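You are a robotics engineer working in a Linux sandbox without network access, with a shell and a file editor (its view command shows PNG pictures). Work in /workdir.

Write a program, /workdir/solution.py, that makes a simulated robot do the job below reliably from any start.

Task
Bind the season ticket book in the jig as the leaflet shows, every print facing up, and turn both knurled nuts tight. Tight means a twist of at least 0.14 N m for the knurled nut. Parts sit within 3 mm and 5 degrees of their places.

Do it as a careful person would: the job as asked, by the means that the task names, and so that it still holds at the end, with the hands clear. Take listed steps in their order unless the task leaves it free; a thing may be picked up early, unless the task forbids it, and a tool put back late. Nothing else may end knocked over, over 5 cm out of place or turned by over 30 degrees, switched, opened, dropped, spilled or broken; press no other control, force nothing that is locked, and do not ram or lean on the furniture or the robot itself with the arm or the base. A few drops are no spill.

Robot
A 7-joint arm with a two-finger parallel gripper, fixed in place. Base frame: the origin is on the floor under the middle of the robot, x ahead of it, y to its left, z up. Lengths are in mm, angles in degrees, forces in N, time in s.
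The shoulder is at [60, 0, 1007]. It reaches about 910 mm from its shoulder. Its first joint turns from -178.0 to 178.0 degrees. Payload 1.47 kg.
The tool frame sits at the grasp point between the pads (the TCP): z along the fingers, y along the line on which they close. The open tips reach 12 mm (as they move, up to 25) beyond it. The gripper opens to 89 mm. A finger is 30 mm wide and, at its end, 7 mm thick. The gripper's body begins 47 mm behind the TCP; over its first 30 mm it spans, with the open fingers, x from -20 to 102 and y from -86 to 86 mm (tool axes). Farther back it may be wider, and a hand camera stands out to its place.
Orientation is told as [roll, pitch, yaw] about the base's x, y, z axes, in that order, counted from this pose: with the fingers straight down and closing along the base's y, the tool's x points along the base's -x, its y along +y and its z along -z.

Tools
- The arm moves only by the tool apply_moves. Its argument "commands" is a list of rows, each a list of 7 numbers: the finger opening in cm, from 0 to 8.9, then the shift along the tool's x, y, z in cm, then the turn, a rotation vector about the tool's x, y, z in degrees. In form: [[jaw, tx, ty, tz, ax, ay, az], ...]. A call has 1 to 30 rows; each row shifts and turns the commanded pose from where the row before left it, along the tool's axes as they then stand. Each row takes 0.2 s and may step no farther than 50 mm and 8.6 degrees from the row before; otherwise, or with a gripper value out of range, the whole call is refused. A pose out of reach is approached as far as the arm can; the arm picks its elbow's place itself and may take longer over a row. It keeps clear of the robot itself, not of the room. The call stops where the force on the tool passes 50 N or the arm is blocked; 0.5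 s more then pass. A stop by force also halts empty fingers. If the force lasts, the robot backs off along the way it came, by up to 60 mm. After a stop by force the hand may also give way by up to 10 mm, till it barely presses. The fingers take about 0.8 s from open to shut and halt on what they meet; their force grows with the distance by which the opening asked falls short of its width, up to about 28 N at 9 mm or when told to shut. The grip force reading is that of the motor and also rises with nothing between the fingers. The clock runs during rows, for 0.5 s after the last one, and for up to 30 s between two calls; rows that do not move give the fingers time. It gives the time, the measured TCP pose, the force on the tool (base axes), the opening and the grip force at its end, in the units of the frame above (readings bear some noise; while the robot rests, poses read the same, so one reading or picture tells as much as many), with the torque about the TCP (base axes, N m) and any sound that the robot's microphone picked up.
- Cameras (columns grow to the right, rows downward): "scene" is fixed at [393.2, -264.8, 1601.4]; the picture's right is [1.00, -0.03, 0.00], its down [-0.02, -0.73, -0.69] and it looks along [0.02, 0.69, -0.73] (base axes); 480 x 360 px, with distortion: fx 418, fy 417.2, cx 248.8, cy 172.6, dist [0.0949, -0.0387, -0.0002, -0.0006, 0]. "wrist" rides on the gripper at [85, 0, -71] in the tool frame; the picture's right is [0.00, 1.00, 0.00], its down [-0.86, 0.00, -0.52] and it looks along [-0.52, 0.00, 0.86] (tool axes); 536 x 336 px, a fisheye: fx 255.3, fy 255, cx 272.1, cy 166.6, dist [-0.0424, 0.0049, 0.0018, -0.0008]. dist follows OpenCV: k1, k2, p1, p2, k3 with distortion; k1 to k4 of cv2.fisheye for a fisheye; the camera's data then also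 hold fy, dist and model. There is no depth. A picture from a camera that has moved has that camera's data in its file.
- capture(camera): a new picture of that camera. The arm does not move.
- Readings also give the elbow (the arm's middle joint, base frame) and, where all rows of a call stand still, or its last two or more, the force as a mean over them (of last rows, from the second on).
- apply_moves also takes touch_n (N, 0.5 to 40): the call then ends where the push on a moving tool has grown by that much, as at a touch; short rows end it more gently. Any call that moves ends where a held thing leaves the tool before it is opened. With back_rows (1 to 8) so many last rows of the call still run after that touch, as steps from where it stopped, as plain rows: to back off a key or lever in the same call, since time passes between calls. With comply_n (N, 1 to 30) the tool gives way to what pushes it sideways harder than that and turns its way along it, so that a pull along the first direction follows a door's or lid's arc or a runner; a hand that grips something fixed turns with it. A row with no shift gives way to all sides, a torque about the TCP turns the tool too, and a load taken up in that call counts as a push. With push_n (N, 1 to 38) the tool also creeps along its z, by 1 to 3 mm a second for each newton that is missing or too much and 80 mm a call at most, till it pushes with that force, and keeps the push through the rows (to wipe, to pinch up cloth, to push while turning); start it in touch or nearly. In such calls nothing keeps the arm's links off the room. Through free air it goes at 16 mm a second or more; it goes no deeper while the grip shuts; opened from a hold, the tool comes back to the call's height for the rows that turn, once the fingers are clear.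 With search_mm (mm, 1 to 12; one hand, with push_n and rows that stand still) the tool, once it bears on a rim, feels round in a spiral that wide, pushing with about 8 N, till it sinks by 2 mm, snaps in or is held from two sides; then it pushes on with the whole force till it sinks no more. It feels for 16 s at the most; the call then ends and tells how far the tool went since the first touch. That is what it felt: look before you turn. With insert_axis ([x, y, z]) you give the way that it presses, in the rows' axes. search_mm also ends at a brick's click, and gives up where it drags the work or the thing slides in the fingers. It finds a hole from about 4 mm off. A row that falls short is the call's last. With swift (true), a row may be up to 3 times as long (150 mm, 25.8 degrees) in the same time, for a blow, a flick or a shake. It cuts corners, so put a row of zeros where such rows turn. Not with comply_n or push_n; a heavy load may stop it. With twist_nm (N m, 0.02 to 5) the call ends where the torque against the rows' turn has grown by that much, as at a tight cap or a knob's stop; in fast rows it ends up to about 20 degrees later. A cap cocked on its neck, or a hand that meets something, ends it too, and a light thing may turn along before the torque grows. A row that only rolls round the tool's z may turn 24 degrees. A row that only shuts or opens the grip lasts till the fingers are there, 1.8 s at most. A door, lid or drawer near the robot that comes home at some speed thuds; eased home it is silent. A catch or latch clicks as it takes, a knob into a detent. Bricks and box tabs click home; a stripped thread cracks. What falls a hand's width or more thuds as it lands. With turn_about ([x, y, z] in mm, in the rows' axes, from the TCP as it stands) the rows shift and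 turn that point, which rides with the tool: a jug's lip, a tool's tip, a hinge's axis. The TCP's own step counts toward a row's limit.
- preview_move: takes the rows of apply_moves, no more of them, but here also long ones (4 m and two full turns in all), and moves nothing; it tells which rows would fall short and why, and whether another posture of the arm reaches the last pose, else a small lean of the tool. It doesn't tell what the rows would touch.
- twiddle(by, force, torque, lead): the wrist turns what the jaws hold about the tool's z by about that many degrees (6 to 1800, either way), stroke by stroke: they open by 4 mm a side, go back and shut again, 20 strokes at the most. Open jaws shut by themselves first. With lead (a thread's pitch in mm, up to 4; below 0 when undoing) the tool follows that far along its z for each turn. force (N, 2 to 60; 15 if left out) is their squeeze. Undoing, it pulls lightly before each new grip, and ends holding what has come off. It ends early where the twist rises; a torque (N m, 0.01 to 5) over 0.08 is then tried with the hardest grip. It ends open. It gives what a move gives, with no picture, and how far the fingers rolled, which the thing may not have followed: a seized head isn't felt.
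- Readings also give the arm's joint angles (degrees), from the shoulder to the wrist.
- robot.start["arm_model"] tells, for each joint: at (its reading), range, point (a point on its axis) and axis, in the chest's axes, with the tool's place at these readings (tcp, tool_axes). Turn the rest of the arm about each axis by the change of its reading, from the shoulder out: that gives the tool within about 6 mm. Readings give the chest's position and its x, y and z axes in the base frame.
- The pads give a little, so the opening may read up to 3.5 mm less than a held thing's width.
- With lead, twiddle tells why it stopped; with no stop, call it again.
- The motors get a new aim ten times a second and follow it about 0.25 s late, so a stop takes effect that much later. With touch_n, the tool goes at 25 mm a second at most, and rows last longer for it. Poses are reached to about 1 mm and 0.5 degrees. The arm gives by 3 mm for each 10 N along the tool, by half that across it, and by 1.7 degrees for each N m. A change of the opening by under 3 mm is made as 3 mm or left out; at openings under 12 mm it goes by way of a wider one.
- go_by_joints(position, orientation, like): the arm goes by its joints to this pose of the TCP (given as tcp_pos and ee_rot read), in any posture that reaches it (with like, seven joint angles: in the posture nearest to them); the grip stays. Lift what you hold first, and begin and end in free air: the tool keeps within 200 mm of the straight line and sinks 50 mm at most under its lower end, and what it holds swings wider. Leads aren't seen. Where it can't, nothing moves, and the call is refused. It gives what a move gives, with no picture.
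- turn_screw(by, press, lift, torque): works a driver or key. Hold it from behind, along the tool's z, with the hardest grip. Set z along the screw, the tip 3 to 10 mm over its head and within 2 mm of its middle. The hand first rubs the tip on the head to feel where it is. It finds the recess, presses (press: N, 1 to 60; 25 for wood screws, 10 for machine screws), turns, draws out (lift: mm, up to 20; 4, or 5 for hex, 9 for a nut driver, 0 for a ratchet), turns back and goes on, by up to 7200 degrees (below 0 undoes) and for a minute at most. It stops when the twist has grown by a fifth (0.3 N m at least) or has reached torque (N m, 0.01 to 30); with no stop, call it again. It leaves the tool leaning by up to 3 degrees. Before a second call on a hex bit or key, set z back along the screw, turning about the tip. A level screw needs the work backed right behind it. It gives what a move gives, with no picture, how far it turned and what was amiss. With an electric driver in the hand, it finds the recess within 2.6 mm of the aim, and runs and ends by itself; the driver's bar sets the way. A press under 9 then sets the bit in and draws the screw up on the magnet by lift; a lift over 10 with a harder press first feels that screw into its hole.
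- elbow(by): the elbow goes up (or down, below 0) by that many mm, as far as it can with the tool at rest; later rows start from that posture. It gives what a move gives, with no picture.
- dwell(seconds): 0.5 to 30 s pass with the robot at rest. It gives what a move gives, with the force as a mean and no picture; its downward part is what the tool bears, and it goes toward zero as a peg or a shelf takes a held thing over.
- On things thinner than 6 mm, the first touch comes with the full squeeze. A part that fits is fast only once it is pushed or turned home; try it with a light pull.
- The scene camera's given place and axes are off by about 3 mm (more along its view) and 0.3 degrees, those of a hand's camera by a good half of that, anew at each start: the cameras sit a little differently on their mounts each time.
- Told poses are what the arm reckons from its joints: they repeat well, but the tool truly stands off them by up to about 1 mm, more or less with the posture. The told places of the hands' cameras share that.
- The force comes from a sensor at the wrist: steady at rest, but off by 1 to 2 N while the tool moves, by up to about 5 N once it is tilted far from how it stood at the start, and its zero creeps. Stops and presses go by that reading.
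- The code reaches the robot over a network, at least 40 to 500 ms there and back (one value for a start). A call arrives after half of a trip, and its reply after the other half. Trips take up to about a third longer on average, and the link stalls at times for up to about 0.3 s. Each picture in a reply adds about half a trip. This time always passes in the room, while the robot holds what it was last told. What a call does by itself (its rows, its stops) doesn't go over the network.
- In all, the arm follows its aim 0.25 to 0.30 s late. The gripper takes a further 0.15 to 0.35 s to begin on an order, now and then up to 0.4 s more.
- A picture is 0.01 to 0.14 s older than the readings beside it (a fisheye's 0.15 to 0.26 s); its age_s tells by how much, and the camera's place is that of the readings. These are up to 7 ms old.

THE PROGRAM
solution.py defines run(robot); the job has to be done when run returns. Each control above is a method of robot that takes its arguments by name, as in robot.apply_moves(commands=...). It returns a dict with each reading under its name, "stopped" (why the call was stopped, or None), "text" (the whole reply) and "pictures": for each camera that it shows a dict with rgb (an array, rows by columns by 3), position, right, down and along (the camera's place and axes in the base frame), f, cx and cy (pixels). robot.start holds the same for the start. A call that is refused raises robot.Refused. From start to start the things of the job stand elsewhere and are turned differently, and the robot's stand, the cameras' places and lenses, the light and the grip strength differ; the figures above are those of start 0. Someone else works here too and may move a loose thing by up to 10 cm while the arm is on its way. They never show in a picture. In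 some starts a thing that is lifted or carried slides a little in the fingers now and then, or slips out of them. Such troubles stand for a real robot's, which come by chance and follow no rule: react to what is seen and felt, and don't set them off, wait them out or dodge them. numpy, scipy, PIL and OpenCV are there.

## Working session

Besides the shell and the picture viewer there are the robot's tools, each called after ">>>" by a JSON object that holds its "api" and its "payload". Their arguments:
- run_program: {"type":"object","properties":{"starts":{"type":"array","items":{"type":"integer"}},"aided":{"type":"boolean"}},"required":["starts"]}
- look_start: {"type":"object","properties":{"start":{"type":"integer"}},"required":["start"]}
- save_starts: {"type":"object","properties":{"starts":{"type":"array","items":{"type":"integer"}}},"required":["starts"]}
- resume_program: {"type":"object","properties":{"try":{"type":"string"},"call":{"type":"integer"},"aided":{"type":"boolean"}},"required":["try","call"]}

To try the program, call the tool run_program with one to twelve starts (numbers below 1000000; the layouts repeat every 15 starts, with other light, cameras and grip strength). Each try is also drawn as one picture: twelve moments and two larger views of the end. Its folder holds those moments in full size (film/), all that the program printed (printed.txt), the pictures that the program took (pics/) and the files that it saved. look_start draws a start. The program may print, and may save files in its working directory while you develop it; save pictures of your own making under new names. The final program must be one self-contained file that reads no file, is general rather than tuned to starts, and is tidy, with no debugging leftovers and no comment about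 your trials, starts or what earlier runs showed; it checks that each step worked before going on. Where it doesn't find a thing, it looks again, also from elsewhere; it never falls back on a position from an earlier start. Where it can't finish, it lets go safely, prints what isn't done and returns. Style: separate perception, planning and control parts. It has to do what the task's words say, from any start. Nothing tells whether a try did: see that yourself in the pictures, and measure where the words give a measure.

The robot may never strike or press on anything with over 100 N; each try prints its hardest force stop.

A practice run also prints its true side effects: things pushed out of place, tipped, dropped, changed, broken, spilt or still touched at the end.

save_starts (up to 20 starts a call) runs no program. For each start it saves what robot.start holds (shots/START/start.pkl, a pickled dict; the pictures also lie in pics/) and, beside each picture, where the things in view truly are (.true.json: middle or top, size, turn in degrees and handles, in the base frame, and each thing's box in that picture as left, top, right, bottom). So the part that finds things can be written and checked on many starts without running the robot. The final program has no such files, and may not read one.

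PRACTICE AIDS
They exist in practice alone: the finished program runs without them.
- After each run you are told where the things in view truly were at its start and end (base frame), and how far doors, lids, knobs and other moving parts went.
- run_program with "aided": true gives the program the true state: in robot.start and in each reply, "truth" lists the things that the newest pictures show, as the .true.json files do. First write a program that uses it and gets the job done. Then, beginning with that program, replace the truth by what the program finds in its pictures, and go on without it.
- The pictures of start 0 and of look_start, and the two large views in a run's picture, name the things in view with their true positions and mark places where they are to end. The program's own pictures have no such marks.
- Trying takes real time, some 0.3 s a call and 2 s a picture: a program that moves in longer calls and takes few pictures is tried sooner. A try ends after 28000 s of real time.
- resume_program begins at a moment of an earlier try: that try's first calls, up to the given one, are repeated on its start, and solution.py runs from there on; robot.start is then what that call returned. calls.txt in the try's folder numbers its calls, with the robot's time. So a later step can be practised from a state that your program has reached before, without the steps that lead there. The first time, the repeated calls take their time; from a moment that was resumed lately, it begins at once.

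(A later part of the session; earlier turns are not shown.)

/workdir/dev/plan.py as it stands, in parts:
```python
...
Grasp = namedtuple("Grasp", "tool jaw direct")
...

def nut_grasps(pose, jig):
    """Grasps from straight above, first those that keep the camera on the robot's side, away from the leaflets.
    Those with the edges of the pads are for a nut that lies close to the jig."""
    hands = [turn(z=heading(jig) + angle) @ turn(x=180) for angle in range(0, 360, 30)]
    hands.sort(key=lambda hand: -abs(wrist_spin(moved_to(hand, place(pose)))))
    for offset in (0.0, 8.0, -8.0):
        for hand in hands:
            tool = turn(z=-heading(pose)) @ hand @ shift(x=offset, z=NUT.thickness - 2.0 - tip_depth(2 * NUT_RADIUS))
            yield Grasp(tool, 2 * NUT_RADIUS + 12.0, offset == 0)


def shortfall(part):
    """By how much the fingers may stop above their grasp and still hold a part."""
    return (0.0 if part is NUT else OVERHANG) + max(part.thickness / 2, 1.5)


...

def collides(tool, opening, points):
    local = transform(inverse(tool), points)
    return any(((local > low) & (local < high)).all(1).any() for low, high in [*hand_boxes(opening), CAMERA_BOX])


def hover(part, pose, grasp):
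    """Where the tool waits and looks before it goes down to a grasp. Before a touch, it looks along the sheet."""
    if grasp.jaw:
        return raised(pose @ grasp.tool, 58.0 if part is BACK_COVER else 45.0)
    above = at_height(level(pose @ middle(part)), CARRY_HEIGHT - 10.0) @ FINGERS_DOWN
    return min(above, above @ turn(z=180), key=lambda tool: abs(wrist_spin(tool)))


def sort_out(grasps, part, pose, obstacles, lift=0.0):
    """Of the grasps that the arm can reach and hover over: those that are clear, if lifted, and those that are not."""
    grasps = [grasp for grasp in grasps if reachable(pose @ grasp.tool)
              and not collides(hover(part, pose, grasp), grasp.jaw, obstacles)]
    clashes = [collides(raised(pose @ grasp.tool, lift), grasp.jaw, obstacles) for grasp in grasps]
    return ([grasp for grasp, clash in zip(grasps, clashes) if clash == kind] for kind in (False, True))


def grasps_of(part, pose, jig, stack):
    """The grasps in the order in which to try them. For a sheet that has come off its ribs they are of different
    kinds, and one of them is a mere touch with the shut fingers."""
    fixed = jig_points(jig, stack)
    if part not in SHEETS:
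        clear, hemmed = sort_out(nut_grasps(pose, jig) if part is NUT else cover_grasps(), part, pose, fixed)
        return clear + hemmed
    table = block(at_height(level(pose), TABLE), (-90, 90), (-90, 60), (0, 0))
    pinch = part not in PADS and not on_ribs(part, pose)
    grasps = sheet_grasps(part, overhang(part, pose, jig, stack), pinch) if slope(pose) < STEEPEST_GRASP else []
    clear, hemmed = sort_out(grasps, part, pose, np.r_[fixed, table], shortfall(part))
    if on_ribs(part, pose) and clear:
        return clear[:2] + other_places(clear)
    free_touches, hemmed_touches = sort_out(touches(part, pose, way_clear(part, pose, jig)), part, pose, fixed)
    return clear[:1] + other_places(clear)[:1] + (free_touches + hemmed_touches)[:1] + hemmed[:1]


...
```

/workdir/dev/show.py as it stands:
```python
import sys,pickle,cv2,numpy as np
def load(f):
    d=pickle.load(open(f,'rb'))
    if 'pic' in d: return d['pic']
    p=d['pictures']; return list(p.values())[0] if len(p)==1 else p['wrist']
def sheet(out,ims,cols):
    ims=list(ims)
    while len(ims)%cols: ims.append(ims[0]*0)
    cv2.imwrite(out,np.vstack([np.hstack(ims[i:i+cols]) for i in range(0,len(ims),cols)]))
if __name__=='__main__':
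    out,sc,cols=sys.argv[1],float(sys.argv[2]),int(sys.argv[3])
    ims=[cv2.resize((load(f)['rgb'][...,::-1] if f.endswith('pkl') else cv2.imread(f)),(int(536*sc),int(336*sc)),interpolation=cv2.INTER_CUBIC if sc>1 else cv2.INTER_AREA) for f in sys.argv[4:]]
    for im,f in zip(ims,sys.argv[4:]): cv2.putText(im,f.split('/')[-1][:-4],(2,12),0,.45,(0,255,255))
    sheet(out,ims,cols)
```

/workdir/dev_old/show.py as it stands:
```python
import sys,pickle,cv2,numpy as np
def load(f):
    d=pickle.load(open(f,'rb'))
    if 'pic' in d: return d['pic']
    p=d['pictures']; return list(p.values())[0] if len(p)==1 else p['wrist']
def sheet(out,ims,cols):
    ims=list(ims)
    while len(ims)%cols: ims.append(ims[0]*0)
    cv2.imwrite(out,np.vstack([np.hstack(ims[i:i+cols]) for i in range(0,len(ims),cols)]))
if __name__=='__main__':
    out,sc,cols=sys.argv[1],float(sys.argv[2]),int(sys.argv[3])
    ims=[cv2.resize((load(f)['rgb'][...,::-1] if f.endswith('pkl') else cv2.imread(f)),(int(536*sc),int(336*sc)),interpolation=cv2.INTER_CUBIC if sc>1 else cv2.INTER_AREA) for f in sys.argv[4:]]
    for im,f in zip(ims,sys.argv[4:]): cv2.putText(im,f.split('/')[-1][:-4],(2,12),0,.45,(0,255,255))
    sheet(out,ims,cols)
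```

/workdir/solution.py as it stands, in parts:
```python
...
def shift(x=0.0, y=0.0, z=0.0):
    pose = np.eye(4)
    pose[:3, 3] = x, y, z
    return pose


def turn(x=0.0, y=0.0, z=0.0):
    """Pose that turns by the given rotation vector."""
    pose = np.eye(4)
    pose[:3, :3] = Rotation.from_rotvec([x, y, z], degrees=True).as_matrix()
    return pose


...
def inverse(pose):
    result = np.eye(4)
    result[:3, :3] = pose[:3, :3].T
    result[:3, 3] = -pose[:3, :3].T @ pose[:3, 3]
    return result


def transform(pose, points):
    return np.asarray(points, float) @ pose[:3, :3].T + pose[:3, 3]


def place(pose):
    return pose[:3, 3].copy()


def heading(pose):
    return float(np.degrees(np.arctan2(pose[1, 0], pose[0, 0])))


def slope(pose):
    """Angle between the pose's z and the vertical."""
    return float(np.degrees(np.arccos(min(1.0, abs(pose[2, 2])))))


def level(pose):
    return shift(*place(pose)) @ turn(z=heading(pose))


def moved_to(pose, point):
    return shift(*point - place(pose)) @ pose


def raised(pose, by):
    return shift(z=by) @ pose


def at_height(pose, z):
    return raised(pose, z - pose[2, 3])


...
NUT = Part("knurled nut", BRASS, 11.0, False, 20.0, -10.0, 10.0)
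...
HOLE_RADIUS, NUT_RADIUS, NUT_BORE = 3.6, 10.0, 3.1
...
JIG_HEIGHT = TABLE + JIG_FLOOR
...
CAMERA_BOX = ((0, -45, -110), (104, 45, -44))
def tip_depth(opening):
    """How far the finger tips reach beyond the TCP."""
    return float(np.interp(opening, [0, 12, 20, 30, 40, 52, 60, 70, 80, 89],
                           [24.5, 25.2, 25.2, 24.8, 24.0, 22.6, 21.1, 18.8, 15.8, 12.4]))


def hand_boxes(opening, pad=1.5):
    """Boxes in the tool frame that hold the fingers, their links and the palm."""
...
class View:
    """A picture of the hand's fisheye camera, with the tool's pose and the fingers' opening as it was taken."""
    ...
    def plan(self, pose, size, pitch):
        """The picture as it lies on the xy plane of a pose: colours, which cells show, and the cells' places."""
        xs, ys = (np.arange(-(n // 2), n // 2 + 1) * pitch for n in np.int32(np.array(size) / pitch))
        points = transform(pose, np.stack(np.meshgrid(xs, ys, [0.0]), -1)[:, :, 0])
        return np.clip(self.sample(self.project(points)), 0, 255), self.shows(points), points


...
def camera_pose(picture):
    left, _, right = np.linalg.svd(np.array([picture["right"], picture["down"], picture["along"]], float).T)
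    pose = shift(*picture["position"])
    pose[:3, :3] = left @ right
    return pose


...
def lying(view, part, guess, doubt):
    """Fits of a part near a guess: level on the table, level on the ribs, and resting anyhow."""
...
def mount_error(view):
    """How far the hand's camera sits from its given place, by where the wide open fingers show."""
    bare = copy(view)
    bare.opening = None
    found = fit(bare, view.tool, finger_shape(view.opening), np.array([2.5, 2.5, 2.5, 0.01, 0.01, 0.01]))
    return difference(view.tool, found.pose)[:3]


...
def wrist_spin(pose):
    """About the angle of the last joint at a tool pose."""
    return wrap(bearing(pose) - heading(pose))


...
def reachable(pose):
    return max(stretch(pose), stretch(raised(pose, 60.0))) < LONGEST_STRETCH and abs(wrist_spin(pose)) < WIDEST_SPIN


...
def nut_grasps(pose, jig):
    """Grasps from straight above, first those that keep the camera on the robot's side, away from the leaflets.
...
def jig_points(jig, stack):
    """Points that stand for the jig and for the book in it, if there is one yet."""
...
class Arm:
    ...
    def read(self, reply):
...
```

View /workdir/v/a.png

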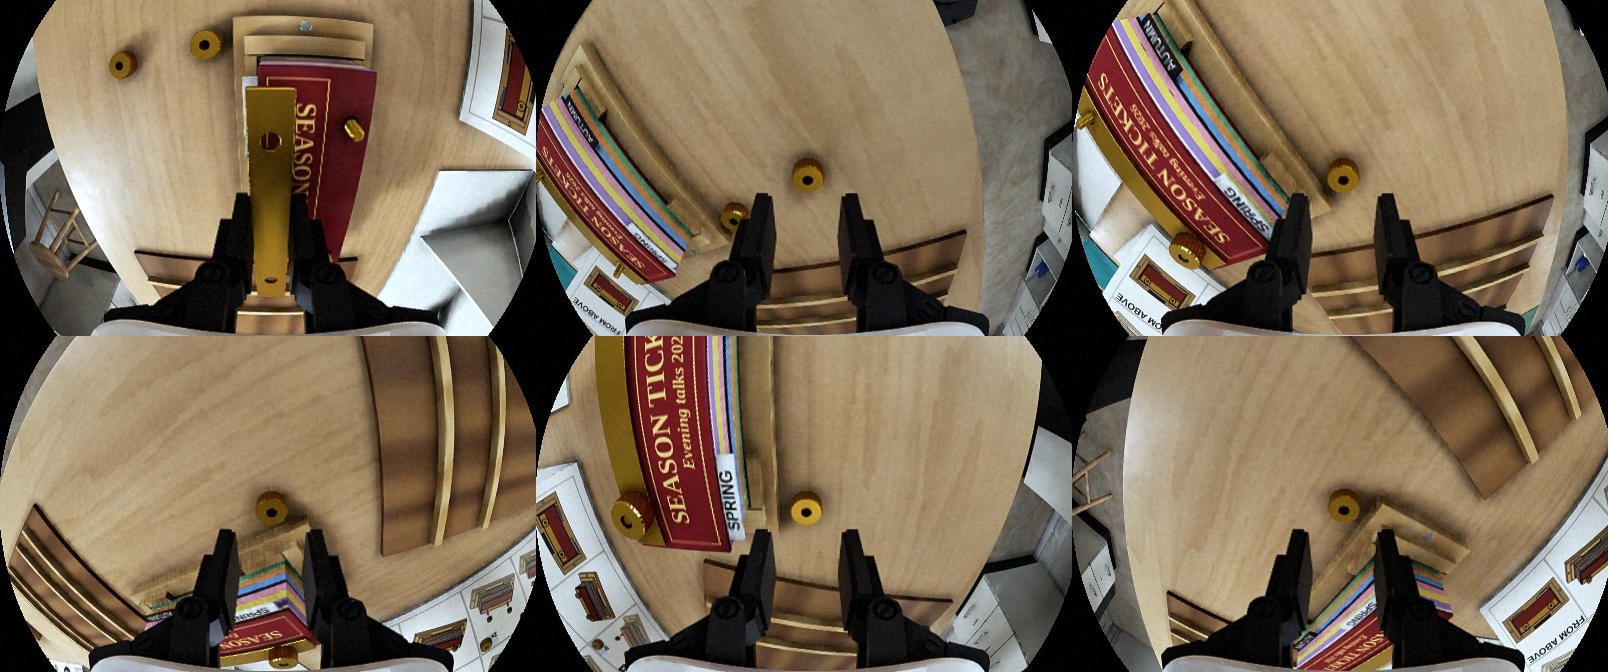

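```bash
cd /workdir; cat > /tmp/n1.py <<'E'
import sys,pickle; sys.path.insert(0,'/workdir')
import numpy as np
from solution import *
d=pickle.load(open('/workdir/shots/4/start.pkl','rb'))
print([j['range'] for j in d['arm_model']['joints']] if 'joints' in d['arm_model'] else d['arm_model'])
jig=shift(431,502,JIG_HEIGHT)@turn(z=-45)
pose=shift(333,515,751)
print(transform(inverse(jig),place(pose)))
fixed=jig_points(jig,48.0)
for g in nut_grasps(pose,jig):
    T=pose@g.tool
    local=transform(inverse(T),fixed)
    n=[int(((local>lo)&(local<hi)).all(1).sum()) for lo,hi in [*hand_boxes(g.jaw),CAMERA_BOX]]
    print(round(wrist_spin(T)),g.direct,np.round(g.tool[:2,3]),reachable(T),n)
E
python3 /tmp/n1.py; grep -n "CAMERA_BOX\|WIDEST_SPIN" dev/*.py
```

```text
{'at': [84.34, -43.04, -60.61, 120.37, -36.64, 85.42, -144.71], 'range': [[-175.0, 175.0], [-116.0, 118.0], [-175.0, 175.0], [-3.0, 181.0], [-175.0, 175.0], [-95.0, 178.0], [-175.0, 175.0]], 'point': [[60.0, 0.0, 0.0], [60.0, 0.0, 0.0], [40.3, -199.0, 214.1], [87.7, -184.8, 231.7], [396.8, -21.9, 266.2], [396.8, -21.9, 266.2], [458.8, 22.1, 169.1]], 'axis': [[0.0, 0.0, 1.0], [-0.9951, 0.0986, 0.0], [-0.0673, -0.6792, 0.7308], [-0.4256, 0.682, 0.5947], [0.8126, 0.5773, -0.0805], [-0.5792, 0.8152, -0.0002], [-0.0004, -0.0005, -1.0]], 'slides': [False, False, False, False, False, False, False], 'tcp': [458.7, 22.0, 19.3], 'tool_axes': [[-1.0, -0.0018, 0.0004], [-0.0018, 1.0, -0.0005], [-0.0004, -0.0005, -1.0]]}
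[-78.48885271 -60.1040764   -1.        ]
167 True [ 0. -0.] False [0, 15, 0, 18, 0, 10, 0, 0]
-163 True [ 0. -0.] False [0, 0, 0, 0, 0, 0, 0, 0]
137 True [0. 0.] True [0, 30, 0, 49, 0, 70, 0, 0]
-133 True [ 0. -0.] True [0, 0, 12, 0, 7, 0, 0, 0]
107 True [0. 0.] True [0, 36, 0, 51, 0, 30, 0, 0]
-103 True [-0. -0.] True [0, 0, 23, 0, 32, 0, 0, 0]
77 True [0. 0.] True [0, 23, 0, 32, 0, 0, 0, 11]
-73 True [-0. -0.] True [0, 0, 36, 0, 51, 0, 30, 0]
47 True [-0.  0.] True [0, 12, 0, 7, 0, 0, 0, 36]
-43 True [-0. -0.] True [0, 0, 30, 0, 49, 0, 70, 0]
17 True [-0.  0.] True [0, 0, 0, 0, 0, 0, 0, 36]
-13 True [-0.  0.] True [0, 0, 15, 0, 18, 0, 10, 0]
167 False [-2. -8.] False [0, 3, 0, 4, 0, 0, 0, 0]
-163 False [-6. -6.] False [0, 0, 0, 0, 0, 0, 0, 0]
137 False [ 2. -8.] True [0, 16, 0, 28, 0, 45, 0, 0]
-132 False [-8. -2.] True [0, 0, 3, 0, 1, 0, 0, 0]
106 False [ 6. -6.] True [0, 42, 0, 63, 0, 60, 0, 0]
-102 False [-8.  2.] True [0, 0, 15, 0, 12, 0, 0, 0]
76 False [ 8. -2.] True [0, 36, 0, 63, 0, 5, 0, 11]
-72 False [-6.  6.] True [0, 0, 36, 0, 36, 0, 15, 0]
47 False [8. 2.] True [0, 26, 0, 19, 0, 0, 0, 36]
-42 False [-2.  8.] True [0, 0, 40, 0, 58, 0, 65, 0]
17 False [6. 6.] True [0, 6, 12, 2, 18, 0, 0, 36]
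-13 False [2. 8.] True [0, 0, 25, 0, 61, 0, 50, 0]
167 False [2. 8.] False [0, 25, 0, 61, 0, 50, 0, 0]
-163 False [6. 6.] False [0, 12, 6, 18, 2, 0, 0, 0]
138 False [-2.  8.] True [0, 40, 0, 58, 0, 65, 0, 0]
-133 False [8. 2.] True [0, 0, 26, 0, 19, 0, 0, 0]
108 False [-6.  6.] True [0, 36, 0, 36, 0, 15, 0, 0]
-104 False [ 8. -2.] True [0, 0, 36, 0, 63, 0, 5, 0]
78 False [-8.  2.] True [0, 15, 0, 12, 0, 0, 0, 11]
-74 False [ 6. -6.] True [0, 0, 42, 0, 63, 0, 60, 0]
48 False [-8. -2.] True [0, 3, 0, 1, 0, 0, 0, 35]
-43 False [ 2. -8.] True [0, 0, 16, 0, 28, 0, 45, 0]
17 False [-6. -6.] True [0, 0, 0, 0, 0, 0, 0, 36]
-13 False [-2. -8.] True [0, 0, 3, 0, 4, 0, 0, 0]
dev/hand.py:5:CAMERA_BOX = ((0, -45, -110), (104, 45, -44))
dev/plan.py:7:LONGEST_STRETCH, WIDEST_SPIN = 642.0, 155.0
dev/plan.py:30:    return max(stretch(pose), stretch(raised(pose, 60.0))) < LONGEST_STRETCH and abs(wrist_spin(pose)) < WIDEST_SPIN
dev/plan.py:145:    return any(((local > low) & (local < high)).all(1).any() for low, high in [*hand_boxes(opening), CAMERA_BOX])
```

```bash
cd /workdir; cp solution.py /tmp/solution_044.py; python3 - <<'E'
import re
p='dev/plan.py'; s=open(p).read()
old=s[s.index('def nut_grasps'):s.index('def shortfall')]
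new='''def nut_grasps(pose, jig):
    """Grasps from straight above, first those that keep the camera on the robot's side, away from the leaflets.
    For a nut close to the jig there are higher ones, which keep the camera over the posts, and some with the edges
    of the pads."""
    hands = [turn(z=heading(jig) + angle) @ turn(x=180) for angle in range(0, 360, 30)]
    hands.sort(key=lambda hand: -abs(wrist_spin(moved_to(hand, place(pose)))))
    for offset, tips in ((0.0, 2.0), (0.0, 4.5), (6.0, 4.5), (-6.0, 4.5), (10.0, 4.5), (-10.0, 4.5)):
        for hand in hands:
            tool = turn(z=-heading(pose)) @ hand @ shift(x=offset, z=NUT.thickness - tips - tip_depth(2 * NUT_RADIUS))
            yield Grasp(tool, 2 * NUT_RADIUS + 12.0, offset == 0)


'''
s=s.replace(old,new)
old=s[s.index('def collides'):s.index('def hover')]
new='''def overlap(tool, opening, points):
    """How many of the points lie within the hand."""
    local = transform(inverse(tool), points)
    return sum(((local > low) & (local < high)).all(1).sum() for low, high in [*hand_boxes(opening), CAMERA_BOX])


'''
s=s.replace(old,new)
old=s[s.index('def sort_out'):s.index('def grasps_of')]
new='''def sort_out(grasps, part, pose, obstacles, lift=0.0):
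    """Of the grasps that the arm can reach and hover over: those that are clear, if lifted, and the others, from the
    least hemmed in on."""
    rated = [(overlap(raised(pose @ grasp.tool, lift), grasp.jaw, obstacles), grasp) for grasp in grasps
             if reachable(pose @ grasp.tool) and not overlap(hover(part, pose, grasp), grasp.jaw, obstacles)]
    rated.sort(key=lambda entry: entry[0])
    return [grasp for clash, grasp in rated if not clash], [grasp for clash, grasp in rated if clash]


'''
s=s.replace(old,new)
open(p,'w').write(s)
E
grep -n collides dev/*.py | head; python3 dev/final.py
cat > /tmp/n2.py <<'E'
import sys,pickle,json,glob; sys.path.insert(0,'/workdir')
import numpy as np
from solution import *
J=[(431,502,-45),(396,538,-45),(396,396,-45),(560,0,-90),(620,0,-90),(396,-396,-135),(431,-502,-135),(0,560,0),(660,100,-90)]
for jx,jy,h in J:
    jig=shift(jx,jy,JIG_HEIGHT)@turn(z=h); fixed=jig_points(jig,48.0)
    for gap in (0,2,5,10,16):
        out=''
        spots=[(-105-gap,y) for y in (40,20,0,-20,-40)]+[(-102-gap*.7,-49-gap*.7)]+[(x,-52-gap) for x in range(-90,91,20)]+[(102+gap*.7,-49-gap*.7)]+[(105+gap,y) for y in (-40,-20,0,20,40)]+[(x,52+gap) for x in range(90,-91,-30)]
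        for x,y in spots:
            pose=level(jig@shift(x,y,-1))
            clear,hem=sort_out(nut_grasps(pose,jig),NUT,pose,fixed)
            out+=('D' if clear[0].direct else str(int(round(np.hypot(*clear[0].tool[:2,3])))%10)) if clear else '.' if hem else 'X'
        print(jx,jy,gap,out)
E
time python3 /tmp/n2.py
```

```text
unused ['_', '__init__', 'run']
undefined []
long [] lines 1399
431 502 0 D000DDD00000000DDD000DD00000D
431 502 2 D666DD6666666666DD666D6666666
431 502 5 D666DDD66666666DDD666DD66666D
431 502 10 DDDDDDDDDDDDDDDDDDDDDDDDDDDDD
431 502 16 DDDDDDDDDDDDDDDDDDDDDDDDDDDDD
396 538 0 D000DDD00000000DDD000DD00000D
396 538 2 D666DD6666666666DD666D666666.
396 538 5 D666DDD66666666DDD666DD66666D
396 538 10 DDDDDDDDDDDDDDDDDDDDDDDDDDDD.
396 538 16 DDDDDDDDDDDDDDDDDDDDDDDDDDD6X
396 396 0 D000DDD00000000DDD000DD00000D
396 396 2 D666DD6666666666DD666D6666666
396 396 5 D666DDD66666666DDD666DD66666D
396 396 10 DDDDDDDDDDDDDDDDDDDDDDDDDDDDD
396 396 16 DDDDDDDDDDDDDDDDDDDDDDDDDDDDD
560 0 0 D000DDD00000000DDD000DD00000D
560 0 2 D666DD6666666666DD666D6666666
560 0 5 D666DDD66666666DDD666DD66666D
560 0 10 DDDDDDDDDDDDDDDDDDDDDDDDDDDDD
560 0 16 DDDDDDDDDDDDDDDDDDDDDDDDDDDDD
620 0 0 D000DDD00000000DDD000DD00000D
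620 0 2 D666DD6666666666DD666D6666666
620 0 5 D666DDD66666666DDD666DD66666D
620 0 10 DDDDDDDDDDDDDDDDDDDDDDDDDDDDD
620 0 16 DDDDDDDDDDDDDDDDDDDDDDDDDDDDD
396 -396 0 D000DDD00000000DDD000DD00000D
396 -396 2 D666DD6666666666DD666D6666666
396 -396 5 D666DDD66666666DDD666DD66666D
396 -396 10 DDDDDDDDDDDDDDDDDDDDDDDDDDDDD
396 -396 16 DDDDDDDDDDDDDDDDDDDDDDDDDDDDD
431 -502 0 D000DDD00000000DDD000DD00000D
431 -502 2 D666DD6666666666DD666D6666666
431 -502 5 D666DDD66666666DDD666DD66666D
431 -502 10 DDDDDDDDDDDDDDDDDDDDDDDDDDDDD
431 -502 16 DDDDDDDDDDDDDDDDDDDDDDDDDDDDD
0 560 0 D000DDD00000000DDD000DD00000D
0 560 2 D666DD6666666666DD666D6666666
0 560 5 D666DDD66666666DDD666DD66666D
0 560 10 DDDDDDDDDDDDDDDDDDDDDDDDDDDDD
0 560 16 DDDDDDDDDDDDDDDDDDDDDDDDDDDDD
660 100 0 D000DDD00000000DDD000DD00000D
660 100 2 D666DD6666666666DD666D6666666
660 100 5 D666DDD66666666DDD666DD66666D
660 100 10 DDDDDDDDDDDDDDDDDDDDDDDDDDDDD
660 100 16 DDDDDDDDDDDDDDDDDDDDDDDDDDDDD
real	5m2.651s
user	5m1.569s
sys	0m0.051s
```

>>> {"api": "run_program", "payload": {"starts": [94], "aided": false}}

```text
start 94: the program ran to its end; ended at 1000 s after 343 calls; force stops 0; side effects: none; picture: runs/045_start94/film.png
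truly, at the start (base frame, mm): back cover middle [210.0, 616.0, 785.0], turned -61.0 degrees; green ticket pad middle [535.0, 324.0, 758.0], turned -45.0 degrees; orange ticket pad middle [51.0, 722.0, 758.0], turned -61.0 degrees; blue ticket pad middle [717.0, 266.0, 758.0], turned -45.0 degrees; black divider middle [593.0, 140.0, 756.0], turned -45.0 degrees; pink ticket pad middle [203.0, 807.0, 758.0], turned -61.0 degrees; yellow ticket pad middle [474.0, 262.0, 758.0], turned -45.0 degrees; purple ticket pad middle [134.0, 573.0, 758.0], turned -61.0 degrees; white divider middle [124.0, 762.0, 756.0], turned -61.0 degrees; front cover middle [656.0, 204.0, 756.0], turned -45.0 degrees; binding strap middle [286.0, 658.0, 756.0], turned -61.0 degrees; knurled nut middle [333.0, 515.0, 745.0], turned 107.0 degrees; knurled nut middle [292.0, 467.0, 745.0], turned 155.0 degrees; ribbed board middle [596.0, 264.0, 747.0], turned -45.0 degrees
truly, at the end (base frame, mm): back cover middle [432.0, 502.0, 782.0], turned -45.0 degrees; green ticket pad middle [432.0, 502.0, 759.0], turned -45.0 degrees; orange ticket pad middle [432.0, 503.0, 765.0], turned -45.0 degrees; blue ticket pad middle [432.0, 503.0, 771.0], turned -45.0 degrees; black divider middle [430.0, 500.0, 775.0], turned -45.0 degrees; pink ticket pad middle [432.0, 502.0, 779.0], turned -45.0 degrees; yellow ticket pad middle [432.0, 502.0, 785.0], turned -45.0 degrees; purple ticket pad middle [432.0, 502.0, 791.0], turned -45.0 degrees; white divider middle [430.0, 500.0, 795.0], turned -45.0 degrees; front cover middle [432.0, 502.0, 797.0], turned -46.0 degrees; binding strap middle [443.0, 514.0, 800.0], turned 134.0 degrees; knurled nut middle [475.0, 481.0, 807.0], turned -179.0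 degrees; knurled nut middle [411.0, 545.0, 807.0], turned -8.0 degrees; box leaflet middle [750.0, 503.0, 873.0], turned 135.0 degrees; ribbed board middle [596.0, 264.0, 747.0], turned -45.0 degrees; ticket book leaflet middle [418.0, 838.0, 873.0], turned -45.0 degrees
The book is bound and both nuts are tight.
```

>>> {"api": "run_program", "payload": {"starts": [95,99,100,101,102], "aided": false}}

```text
start 95: the program ran to its end; ended at 1035 s after 344 calls; force stops 0; side effects: none; picture: runs/046_start95/film.png
truly, at the start (base frame, mm): back cover middle [225.0, 527.0, 785.0], turned -74.0 degrees; green ticket pad middle [555.0, 272.0, 758.0], turned -45.0 degrees; orange ticket pad middle [48.0, 645.0, 758.0], turned -57.0 degrees; blue ticket pad middle [737.0, 214.0, 758.0], turned -45.0 degrees; black divider middle [611.0, 88.0, 756.0], turned -45.0 degrees; pink ticket pad middle [195.0, 738.0, 758.0], turned -57.0 degrees; yellow ticket pad middle [494.0, 211.0, 758.0], turned -45.0 degrees; purple ticket pad middle [139.0, 501.0, 758.0], turned -57.0 degrees; white divider middle [118.0, 690.0, 756.0], turned -57.0 degrees; front cover middle [675.0, 152.0, 756.0], turned -45.0 degrees; binding strap middle [286.0, 595.0, 756.0], turned -57.0 degrees; knurled nut middle [417.0, 178.0, 745.0], turned 68.0 degrees; knurled nut middle [486.0, 505.0, 745.0], turned -112.0 degrees; ribbed board middle [615.0, 212.0, 747.0], turned -45.0 degrees; box leaflet middle [750.0, 432.0, 873.0], turned 135.0 degrees
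truly, at the end (base frame, mm): back cover middle [432.0, 432.0, 782.0], turned -45.0 degrees; green ticket pad middle [432.0, 431.0, 759.0], turned -45.0 degrees; orange ticket pad middle [433.0, 431.0, 765.0], turned -45.0 degrees; blue ticket pad middle [432.0, 432.0, 771.0], turned -45.0 degrees; black divider middle [429.0, 430.0, 775.0], turned -45.0 degrees; pink ticket pad middle [432.0, 432.0, 779.0], turned -45.0 degrees; yellow ticket pad middle [433.0, 432.0, 785.0], turned -45.0 degrees; purple ticket pad middle [432.0, 432.0, 791.0], turned -45.0 degrees; white divider middle [429.0, 430.0, 795.0], turned -45.0 degrees; front cover middle [432.0, 432.0, 797.0], turned -45.0 degrees; binding strap middle [442.0, 443.0, 800.0], turned 135.0 degrees; knurled nut middle [411.0, 475.0, 807.0], turned 15.0 degrees; knurled nut middle [475.0, 411.0, 807.0], turned -40.0 degrees; box leaflet middle [750.0, 432.0, 873.0], turned 135.0 degrees; ribbed board middle [615.0, 212.0, 747.0], turned -45.0 degrees; ticket book leaflet middle [421.0, 768.0, 873.0], turned -43.0 degrees
truly, parts that move: teal box right back ear turns from 90 (shut) to 0 (open) degrees: 0 at the start, 0 to 0 on the way, 0 at the end; teal box right side turns from 90 (shut) to 0 (open) degrees: 0 at the start, 0 to 0 on the way, 0 at the end; teal box right front ear turns from 90 (shut) to 0 (open) degrees: -0 at the start, -0 to -0 on the way, -0 at the end
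The book is bound and both nuts are tight.

start 99: the program ran to its end; ended at 1064 s after 349 calls; force stops 0; side effects: none; picture: runs/046_start99/film.png
truly, at the start (base frame, mm): back cover middle [213.0, 580.0, 785.0], turned -41.0 degrees; green ticket pad middle [543.0, 283.0, 758.0], turned -41.0 degrees; orange ticket pad middle [28.0, 626.0, 758.0], turned -41.0 degrees; blue ticket pad middle [728.0, 236.0, 758.0], turned -41.0 degrees; black divider middle [611.0, 102.0, 756.0], turned -41.0 degrees; pink ticket pad middle [142.0, 757.0, 758.0], turned -41.0 degrees; yellow ticket pad middle [486.0, 218.0, 758.0], turned -41.0 degrees; purple ticket pad middle [156.0, 515.0, 758.0], turned -41.0 degrees; white divider middle [82.0, 689.0, 756.0], turned -41.0 degrees; front cover middle [671.0, 170.0, 756.0], turned -41.0 degrees; binding strap middle [270.0, 646.0, 756.0], turned -41.0 degrees; knurled nut middle [422.0, 345.0, 745.0], turned -30.0 degrees; knurled nut middle [253.0, 410.0, 745.0], turned -69.0 degrees; ribbed board middle [149.0, 636.0, 747.0], turned -41.0 degrees; ticket book leaflet middle [373.0, 764.0, 873.0], turned -45.0 degrees
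truly, at the end (base frame, mm): back cover middle [396.0, 467.0, 782.0], turned -45.0 degrees; green ticket pad middle [396.0, 467.0, 759.0], turned -45.0 degrees; orange ticket pad middle [396.0, 466.0, 765.0], turned -45.0 degrees; blue ticket pad middle [396.0, 467.0, 771.0], turned -45.0 degrees; black divider middle [394.0, 465.0, 775.0], turned -45.0 degrees; pink ticket pad middle [396.0, 467.0, 779.0], turned -45.0 degrees; yellow ticket pad middle [397.0, 467.0, 785.0], turned -45.0 degrees; purple ticket pad middle [396.0, 467.0, 791.0], turned -45.0 degrees; white divider middle [394.0, 464.0, 795.0], turned -45.0 degrees; front cover middle [396.0, 467.0, 797.0], turned -45.0 degrees; binding strap middle [408.0, 478.0, 800.0], turned 135.0 degrees; knurled nut middle [375.0, 510.0, 807.0], turned -122.0 degrees; knurled nut middle [439.0, 447.0, 807.0], turned 116.0 degrees; box leaflet middle [715.0, 468.0, 873.0], turned 135.0 degrees; ticket book leaflet middle [373.0, 764.0, 873.0], turned -45.0 degrees; ribbed board middle [607.0, 227.0, 747.0], turned -41.0 degrees
truly, parts that move: teal box right front ear turns from 90 (shut) to 0 (open) degrees: -0 at the start, -0 to -0 on the way, -0 at the end
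The book is bound and both nuts are tight.

start 100: the program ran to its end; ended at 2083 s after 792 calls; force stops 0; side effects: none; picture: runs/046_start100/film.png
truly, at the start (base frame, mm): back cover middle [397.0, 300.0, 770.0], turned -42.0 degrees; green ticket pad middle [622.0, 215.0, 758.0], turned -36.0 degrees; orange ticket pad middle [112.0, 599.0, 758.0], turned -35.0 degrees; blue ticket pad middle [810.0, 184.0, 758.0], turned -36.0 degrees; black divider middle [705.0, 41.0, 756.0], turned -36.0 degrees; pink ticket pad middle [212.0, 741.0, 758.0], turned -35.0 degrees; yellow ticket pad middle [570.0, 145.0, 758.0], turned -36.0 degrees; purple ticket pad middle [251.0, 501.0, 758.0], turned -35.0 degrees; white divider middle [160.0, 667.0, 756.0], turned -35.0 degrees; front cover middle [758.0, 114.0, 756.0], turned -36.0 degrees; binding strap middle [351.0, 643.0, 756.0], turned -35.0 degrees; knurled nut middle [619.0, 412.0, 745.0], turned 165.0 degrees; knurled nut middle [363.0, 436.0, 745.0], turned -18.0 degrees; ribbed board middle [690.0, 165.0, 747.0], turned -36.0 degrees
truly, at the end (base frame, mm): back cover middle [498.0, 410.0, 785.0], turned -175.0 degrees; green ticket pad middle [500.0, 411.0, 762.0], turned -175.0 degrees; orange ticket pad middle [499.0, 411.0, 768.0], turned -175.0 degrees; blue ticket pad middle [498.0, 410.0, 774.0], turned -175.0 degrees; black divider middle [498.0, 413.0, 778.0], turned -175.0 degrees; pink ticket pad middle [498.0, 410.0, 782.0], turned -175.0 degrees; yellow ticket pad middle [498.0, 409.0, 788.0], turned -175.0 degrees; purple ticket pad middle [497.0, 408.0, 794.0], turned -175.0 degrees; white divider middle [497.0, 411.0, 798.0], turned -175.0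 degrees; front cover middle [496.0, 409.0, 800.0], turned -175.0 degrees; binding strap middle [498.0, 392.0, 802.0], turned 5.0 degrees; knurled nut middle [521.0, 567.0, 745.0], turned 118.0 degrees; knurled nut middle [542.0, 395.0, 813.0], turned 135.0 degrees; ticket book leaflet middle [502.0, 753.0, 873.0], turned -44.0 degrees; box leaflet middle [822.0, 433.0, 873.0], turned 135.0 degrees; ribbed board middle [690.0, 165.0, 747.0], turned -36.0 degrees
truly, parts that move: teal box right front ear turns from 90 (shut) to 0 (open) degrees: -0 at the start, -0 to -0 on the way, -0 at the end; teal box right side turns from 90 (shut) to 0 (open) degrees: 0 at the start, 0 to 0 on the way, 0 at the end; teal box right back ear turns from 90 (shut) to 0 (open) degrees: 0 at the start, 0 to 0 on the way, 0 at the end
Setback: the nut has come off the post.
Setback: the nut does not go onto the post.
Setback: something is in the way of the fingers at the knurled nut.
Setback: the knurled nut was not found within reach.
Setback: the knurled nut was not found within reach.
Setback: the knurled nut was not found within reach.
Setback: the nut does not sit on the strap.
Setback: the nut has come off the post.
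Setback: the nut does not sit on the strap.
Stopped, because the nut does not sit on the strap. Not done: tighten the second nut.

start 101: the program ran to its end; ended at 1004 s after 326 calls; force stops 0; side effects: none; picture: runs/046_start101/film.png
truly, at the start (base frame, mm): back cover middle [217.0, 558.0, 785.0], turned -45.0 degrees; green ticket pad middle [505.0, 243.0, 758.0], turned -59.0 degrees; orange ticket pad middle [36.0, 618.0, 758.0], turned -45.0 degrees; blue ticket pad middle [667.0, 141.0, 758.0], turned -59.0 degrees; black divider middle [514.0, 51.0, 756.0], turned -59.0 degrees; pink ticket pad middle [159.0, 740.0, 758.0], turned -45.0 degrees; yellow ticket pad middle [430.0, 199.0, 758.0], turned -59.0 degrees; purple ticket pad middle [155.0, 497.0, 758.0], turned -45.0 degrees; white divider middle [95.0, 677.0, 756.0], turned -45.0 degrees; front cover middle [592.0, 97.0, 756.0], turned -59.0 degrees; binding strap middle [279.0, 619.0, 756.0], turned -45.0 degrees; knurled nut middle [-9.0, 558.0, 745.0], turned 20.0 degrees; knurled nut middle [344.0, 337.0, 745.0], turned -82.0 degrees; ribbed board middle [157.0, 619.0, 747.0], turned -45.0 degrees
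truly, at the end (base frame, mm): back cover middle [361.0, 431.0, 782.0], turned -45.0 degrees; green ticket pad middle [361.0, 431.0, 759.0], turned -45.0 degrees; orange ticket pad middle [361.0, 432.0, 765.0], turned -45.0 degrees; blue ticket pad middle [361.0, 432.0, 771.0], turned -45.0 degrees; black divider middle [359.0, 430.0, 775.0], turned -45.0 degrees; pink ticket pad middle [361.0, 432.0, 779.0], turned -45.0 degrees; yellow ticket pad middle [361.0, 432.0, 785.0], turned -45.0 degrees; purple ticket pad middle [362.0, 431.0, 791.0], turned -45.0 degrees; white divider middle [359.0, 429.0, 795.0], turned -46.0 degrees; front cover middle [360.0, 431.0, 797.0], turned -45.0 degrees; binding strap middle [373.0, 443.0, 800.0], turned 135.0 degrees; knurled nut middle [404.0, 411.0, 807.0], turned 178.0 degrees; knurled nut middle [341.0, 475.0, 807.0], turned 139.0 degrees; box leaflet middle [680.0, 432.0, 873.0], turned 135.0 degrees; ribbed board middle [548.0, 170.0, 747.0], turned -59.0 degrees; ribbed board middle [157.0, 619.0, 747.0], turned -45.0 degrees
truly, parts that move: teal box right front ear turns from 90 (shut) to 0 (open) degrees: -0 at the start, -0 to -0 on the way, -0 at the end
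The book is bound and both nuts are tight.

start 102: the program ran to its end; ended at 1571 s after 701 calls; force stops 0; side effects: none; picture: runs/046_start102/film.png
truly, at the start (base frame, mm): back cover middle [389.0, 415.0, 777.0], turned 17.0 degrees; green ticket pad middle [577.0, 305.0, 758.0], turned -46.0 degrees; orange ticket pad middle [105.0, 648.0, 758.0], turned -46.0 degrees; blue ticket pad middle [758.0, 245.0, 758.0], turned -46.0 degrees; black divider middle [631.0, 121.0, 756.0], turned -46.0 degrees; pink ticket pad middle [230.0, 769.0, 758.0], turned -46.0 degrees; yellow ticket pad middle [515.0, 245.0, 758.0], turned -46.0 degrees; purple ticket pad middle [223.0, 526.0, 758.0], turned -46.0 degrees; white divider middle [165.0, 706.0, 756.0], turned -46.0 degrees; front cover middle [696.0, 184.0, 756.0], turned -46.0 degrees; binding strap middle [348.0, 647.0, 756.0], turned -46.0 degrees; knurled nut middle [374.0, 348.0, 745.0], turned -70.0 degrees; knurled nut middle [460.0, 562.0, 745.0], turned 30.0 degrees; ribbed board middle [227.0, 647.0, 747.0], turned -46.0 degrees
truly, at the end (base frame, mm): back cover middle [467.0, 468.0, 782.0], turned -45.0 degrees; green ticket pad middle [467.0, 468.0, 759.0], turned -45.0 degrees; orange ticket pad middle [467.0, 468.0, 765.0], turned -45.0 degrees; blue ticket pad middle [467.0, 468.0, 771.0], turned -45.0 degrees; black divider middle [465.0, 465.0, 775.0], turned -45.0 degrees; pink ticket pad middle [467.0, 468.0, 778.0], turned -45.0 degrees; yellow ticket pad middle [467.0, 468.0, 784.0], turned -45.0 degrees; purple ticket pad middle [467.0, 468.0, 790.0], turned -45.0 degrees; white divider middle [464.0, 466.0, 794.0], turned -45.0 degrees;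 front cover middle [576.0, 305.0, 756.0], turned -46.0 degrees; binding strap middle [348.0, 647.0, 756.0], turned -46.0 degrees; knurled nut middle [374.0, 348.0, 745.0], turned -70.0 degrees; knurled nut middle [460.0, 562.0, 745.0], turned 30.0 degrees; ribbed board middle [636.0, 245.0, 747.0], turned -46.0 degrees; box leaflet middle [786.0, 468.0, 873.0], turned 135.0 degrees
truly, parts that move: teal box right back ear turns from 90 (shut) to 0 (open) degrees: 0 at the start, 0 to 0 on the way, 0 at the end; teal box right front ear turns from 90 (shut) to 0 (open) degrees: -0 at the start, -0 to -0 on the way, -0 at the end
Setback: the blue ticket pad did not come up with the hand.
Setback: the arm was stopped on its way: stopped in row 15: the held thing left the tool; the commanded pose is now the measured one.
Setback: the front cover is not where it was put.
Setback: the front cover was not found within reach.
Setback: the front cover was not found within reach.
Setback: the front cover was not found within reach.
Setback: the front cover was not found within reach.
Setback: the front cover was not found within reach.
Setback: the front cover was not found within reach.
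Stopped, because the front cover was not found within reach. Not done: put on the front cover, put on the binding strap, tighten the first nut, tighten the second nut.
```

View /workdir/runs/046_start100/film.png

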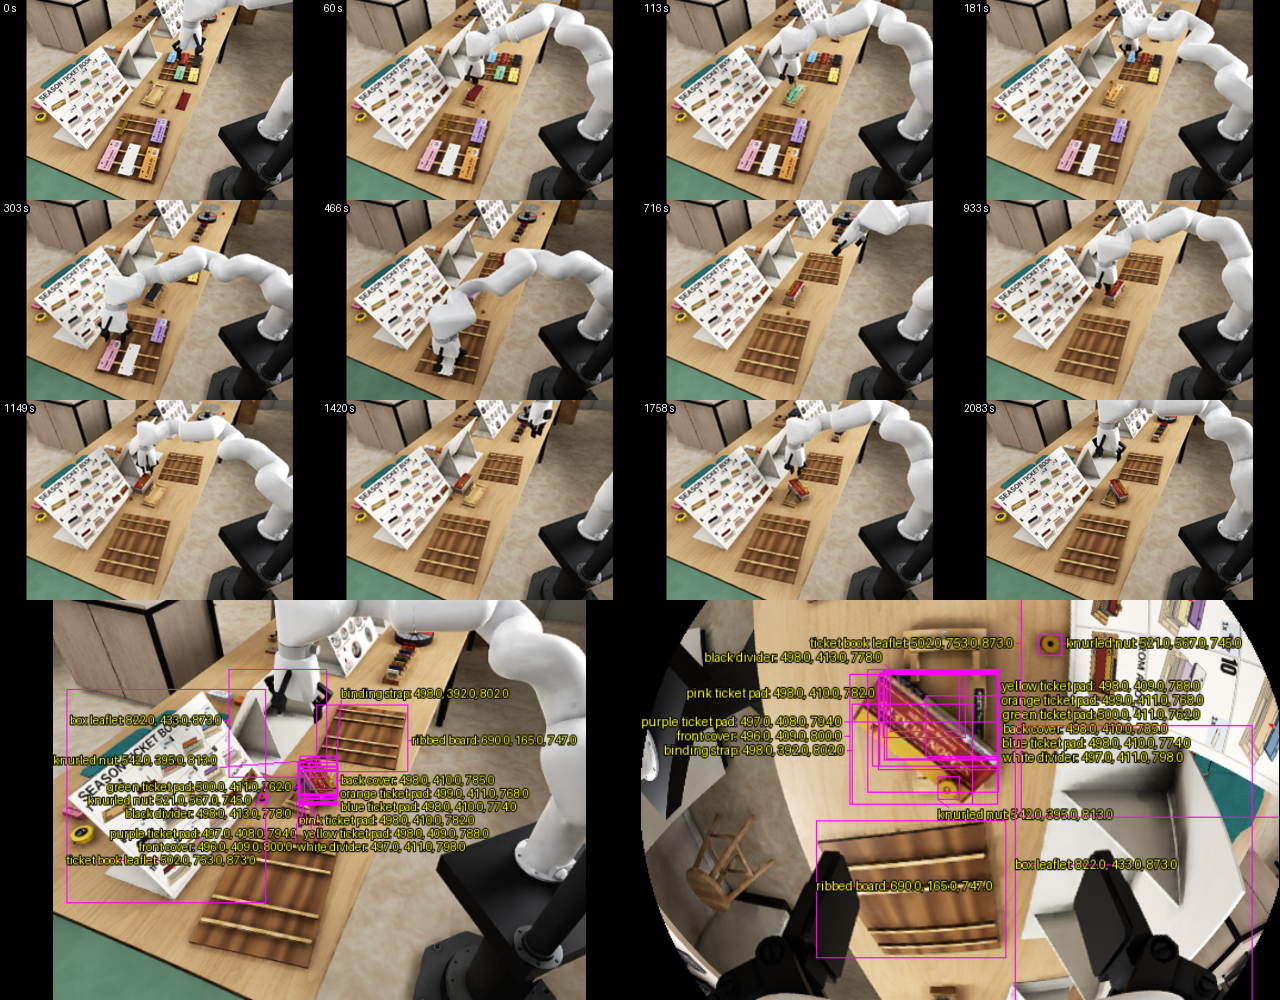

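```bash
cd /workdir; ls runs/046_start100/pics | grep png | tr '\n' ' ' | sed 's/_wrist.png//g'; echo; awk '{printf "%s:%s:%s ", $1,$2,substr($4,1,3)}' runs/046_start100/calls.txt | tr ' ' '\n' | sed -n 270,420p | tr '\n' ' '; echo; echo; ls runs/046_start102/pics | grep png | tr '\n' ' ' | sed 's/_wrist.png//g'; cat runs/046_start100/pics/311_wrist.json 2>/dev/null | head -c 600
```

```text
000_scene.png 000 004 006 009 011 014 016 019 022 033 043 052 059 073 084 101 110 117 127 141 151 164 173 179 189 202 210 224 234 247 257 270 280 293 302 315 343 345 347 349 351 354 356 360 362 364 366 369 371 374 409 411 413 415 417 419 423 425 428 430 432 434 436 463 465 467 469 471 473 475 477 495 497 499 501 503 505 508 510 514 516 518 520 522 524 526 528 532 535 537 539 541 543 545 547 557 559 561 563 565 568 570 574 576 578 580 582 584 586 590 592 594 597 599 601 611 613 615 617 619 621 623 625 630 632 634 636 638 640 642 646 648 650 652 654 656 667 669 671 673 675 677 679 681 735 737 739 741 743 745 748 751 754 781 783 785 787 790 792 794 798 800 802 804 806 808 810 812 
270:591.6:app 271:591.9:cap 272:593.7:app 273:595.0:app 274:596.1:app 275:597.4:app 276:599.4:app 277:601.1:app 278:602.7:app 279:607.9:app 280:609.1:app 281:610.3:app 282:611.5:app 283:612.9:app 284:614.0:app 285:616.3:app 286:617.5:app 287:639.8:twi 288:641.9:app 289:643.2:app 290:647.6:app 291:649.8:app 292:651.6:app 293:653.2:app 294:658.2:app 295:659.2:go_ 296:662.7:app 297:662.9:cap 298:666.0:app 299:666.3:cap 300:669.4:app 301:669.6:cap 302:671.9:app 303:672.1:cap 304:674.9:app 305:675.1:cap 306:677.9:app 307:678.1:cap 308:689.6:app 309:689.9:cap 310:698.9:app 311:700.3:go_ 312:704.0:app 313:704.2:cap 314:707.4:app 315:707.6:cap 316:710.6:app 317:710.9:cap 318:713.2:app 319:713.5:cap 320:716.4:app 321:716.6:cap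 322:719.5:app 323:719.8:cap 324:731.4:app 325:732.6:app 326:732.8:cap 327:734.7:app 328:735.8:app 329:737.0:app 330:738.2:app 331:740.3:app 332:742.5:app 333:744.1:app 334:747.9:app 335:749.2:app 336:750.4:app 337:751.5:app 338:752.7:app 339:753.9:app 340:755.9:app 341:765.3:app 342:766.5:app 343:785.8:twi 344:787.2:app 345:836.1:twi 346:837.3:app 347:886.2:twi 348:887.4:app 349:923.2:twi 350:924.6:app 351:931.1:app 352:933.2:app 353:935.0:app 354:944.4:app 355:945.5:go_ 356:948.9:app 357:949.2:cap 358:952.3:app 359:952.5:cap 360:955.6:app 361:955.9:cap 362:958.2:app 363:958.4:cap 364:961.3:app 365:961.5:cap 366:964.4:app 367:964.7:cap 368:972.5:app 369:973.6:go_ 370:976.2:app 371:976.4:cap 372:979.5:app 373:979.7:cap 374:982.8:app 375:983.1:cap 376:985.4:app 377:985.7:cap 378:988.4:app 379:988.7:cap 380:991.4:app 381:991.6:cap 382:1001.5:app 383:1001.8:cap 384:1003.9:app 385:1005.1:app 386:1006.3:app 387:1007.4:app 388:1009.3:app 389:1011.3:app 390:1013.0:app 391:1019.4:app 392:1020.6:app 393:1021.9:app 394:1023.1:app 395:1024.3:app 396:1025.5:app 397:1028.5:app 398:1030.9:app 399:1032.1:app 400:1033.7:app 401:1035.3:app 402:1037.2:app 403:1039.4:app 404:1041.2:app 405:1043.0:app 406:1047.9:app 407:1050.2:go_ 408:1053.6:app 409:1053.8:cap 410:1056.9:app 411:1057.1:cap 412:1060.2:app 413:1060.5:cap 414:1062.8:app 415:1063.1:cap 416:1066.0:app 417:1066.3:cap 418:1069.2:app 419:1069.4:cap 420:1080.3:app 

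000_scene.png 000 004 006 009 011 014 016 019 022 033 045 054 065 080 090 106 121 123 125 127 129 132 134 137 146 153 163 177 186 200 208 214 223 238 247 260 270 284 294 307 321 324 326 328 330 332 334 337 348 351 353 355 357 359 361 370 375 381 383 385 387 389 391 394 398 400 402 404 406 408 410 413 415 419 421 423 425 427 429 431 438 440 442 444 446 448 450 454 457 459 461 463 465 467 469 473 475 478 480 482 484 486 490 492 494 496 498 500 503 509 511 513 515 517 519 521 525 528 530 532 534 536 538 542 544 546 548 550 552 555 557 563 565 567 569 571 573 575 577 582 584 586 588 590 592 594 598 600 602 604 606 608 611 617 619 621 623 625 627 629 633 635 637 639 641 643 646 648 652 654 656 658 660 662 664 666 670 672 674 676 679 681 683 689 691 693 695 697 699 701 705 707 709 711 714 716 718 720 722 724 728 730 732 734 736 738 740 745 747 749 751 753 755 757 
```

```bash
cd /workdir; cat runs/046_start100/pics/315_wrist.json; echo; cat > dev/rp.py <<'E'
import sys,json,glob; sys.path.insert(0,'/workdir')
import numpy as np, cv2
from PIL import Image
from solution import *
np.set_printoptions(precision=2,suppress=True,linewidth=190)
def pic(run,n):
    j=json.load(open(f'/workdir/runs/{run}/pics/{n:03d}_wrist.json')); j['rgb']=np.array(Image.open(f'/workdir/runs/{run}/pics/{n:03d}_wrist.png').convert('RGB'))
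    return j
class Run:
    def __init__(s,run,first=(4,6,9,11,14,16)):
        s.run=run
        s.given=shift(85,0,-71); s.given[:3,:3]=np.array([[0,1,0],[-0.857,0,-0.515],[-0.515,0,0.857]]).T
        s.given=camera_pose(dict(position=[85,0,-71],right=[0,1,0],down=[-0.857,0,-0.515],along=[-0.515,0,0.857]))
        s.mount=s.given
        e=np.median([mount_error(s.view(n,88.8)) for n in first],0); print('mount err',e)
        s.mount=shift(*-e)@s.given
    def view(s,n,opening):
        p=pic(s.run,n); return View(p,camera_pose(p)@inverse(s.given),s.mount,opening)
E
cat > /tmp/a1.py <<'E'
import sys; sys.path.insert(0,'/workdir/dev')
from rp import *
R=Run('046_start100')
for n in (315,374,436):
    v=R.view(n,32.0); g=at_height(level(v.tool),751.0)
    print(n,'tool',place(v.tool),heading(v.tool),slope(v.tool))
    for f in lying(v,NUT,g,4.0): print('   ',place(f.pose),slope(f.pose),round(f.support,2),round(f.score,2))
E
python3 /tmp/a1.py; python3 dev/show.py v/a.png 1 3 runs/046_start100/pics/{302,315,374,436,471,477}_wrist.png
```

```text
{"position": [698.5, 435.7, 879.0], "right": [0.2612, -0.9653, -0.0008], "down": [-0.8261, -0.2239, 0.5172], "along": [-0.4994, -0.1344, -0.8559], "f": 255.3, "cx": 272.1, "cy": 166.6, "fy": 255.0, "dist": [-0.0424, 0.0049, 0.0018, -0.0008], "model": "fisheye", "age_s": 0.245}
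mount err [ 1.96  0.63 -4.81]
315 tool [616.27 413.51 808.21] 15.139349127364868 0.14688469104536164
    [616.68 412.31 749.62] 1.9558901620999483 0.75 1.36
    [617.7  412.65 751.2 ] 0.14921369837967843 0.82 1.55
    [626.87 415.35 765.52] 0.06347079715699905 0.5 1.04
374 tool [381.93 514.78 813.12] -165.08622431391268 0.23474795860446995
    [382.56 513.75 751.65] 0.447160106639546 0.82 1.39
    [382.78 513.8  751.31] 0.14549625829851878 0.82 1.51
    [373.58 511.39 765.92] 0.0597361121980743 0.5 1.0
436 tool [477.24 478.75 873.64] -45.01826693466967 0.6328462725305661
    [472.1  484.86 778.61] 1.3697554559336809 0.64 1.0
    [459.71 485.63 751.54] 0.1366330561914811 0.74 1.21
    [472.59 477.51 766.48] 0.16553219198492977 0.81 1.25
```

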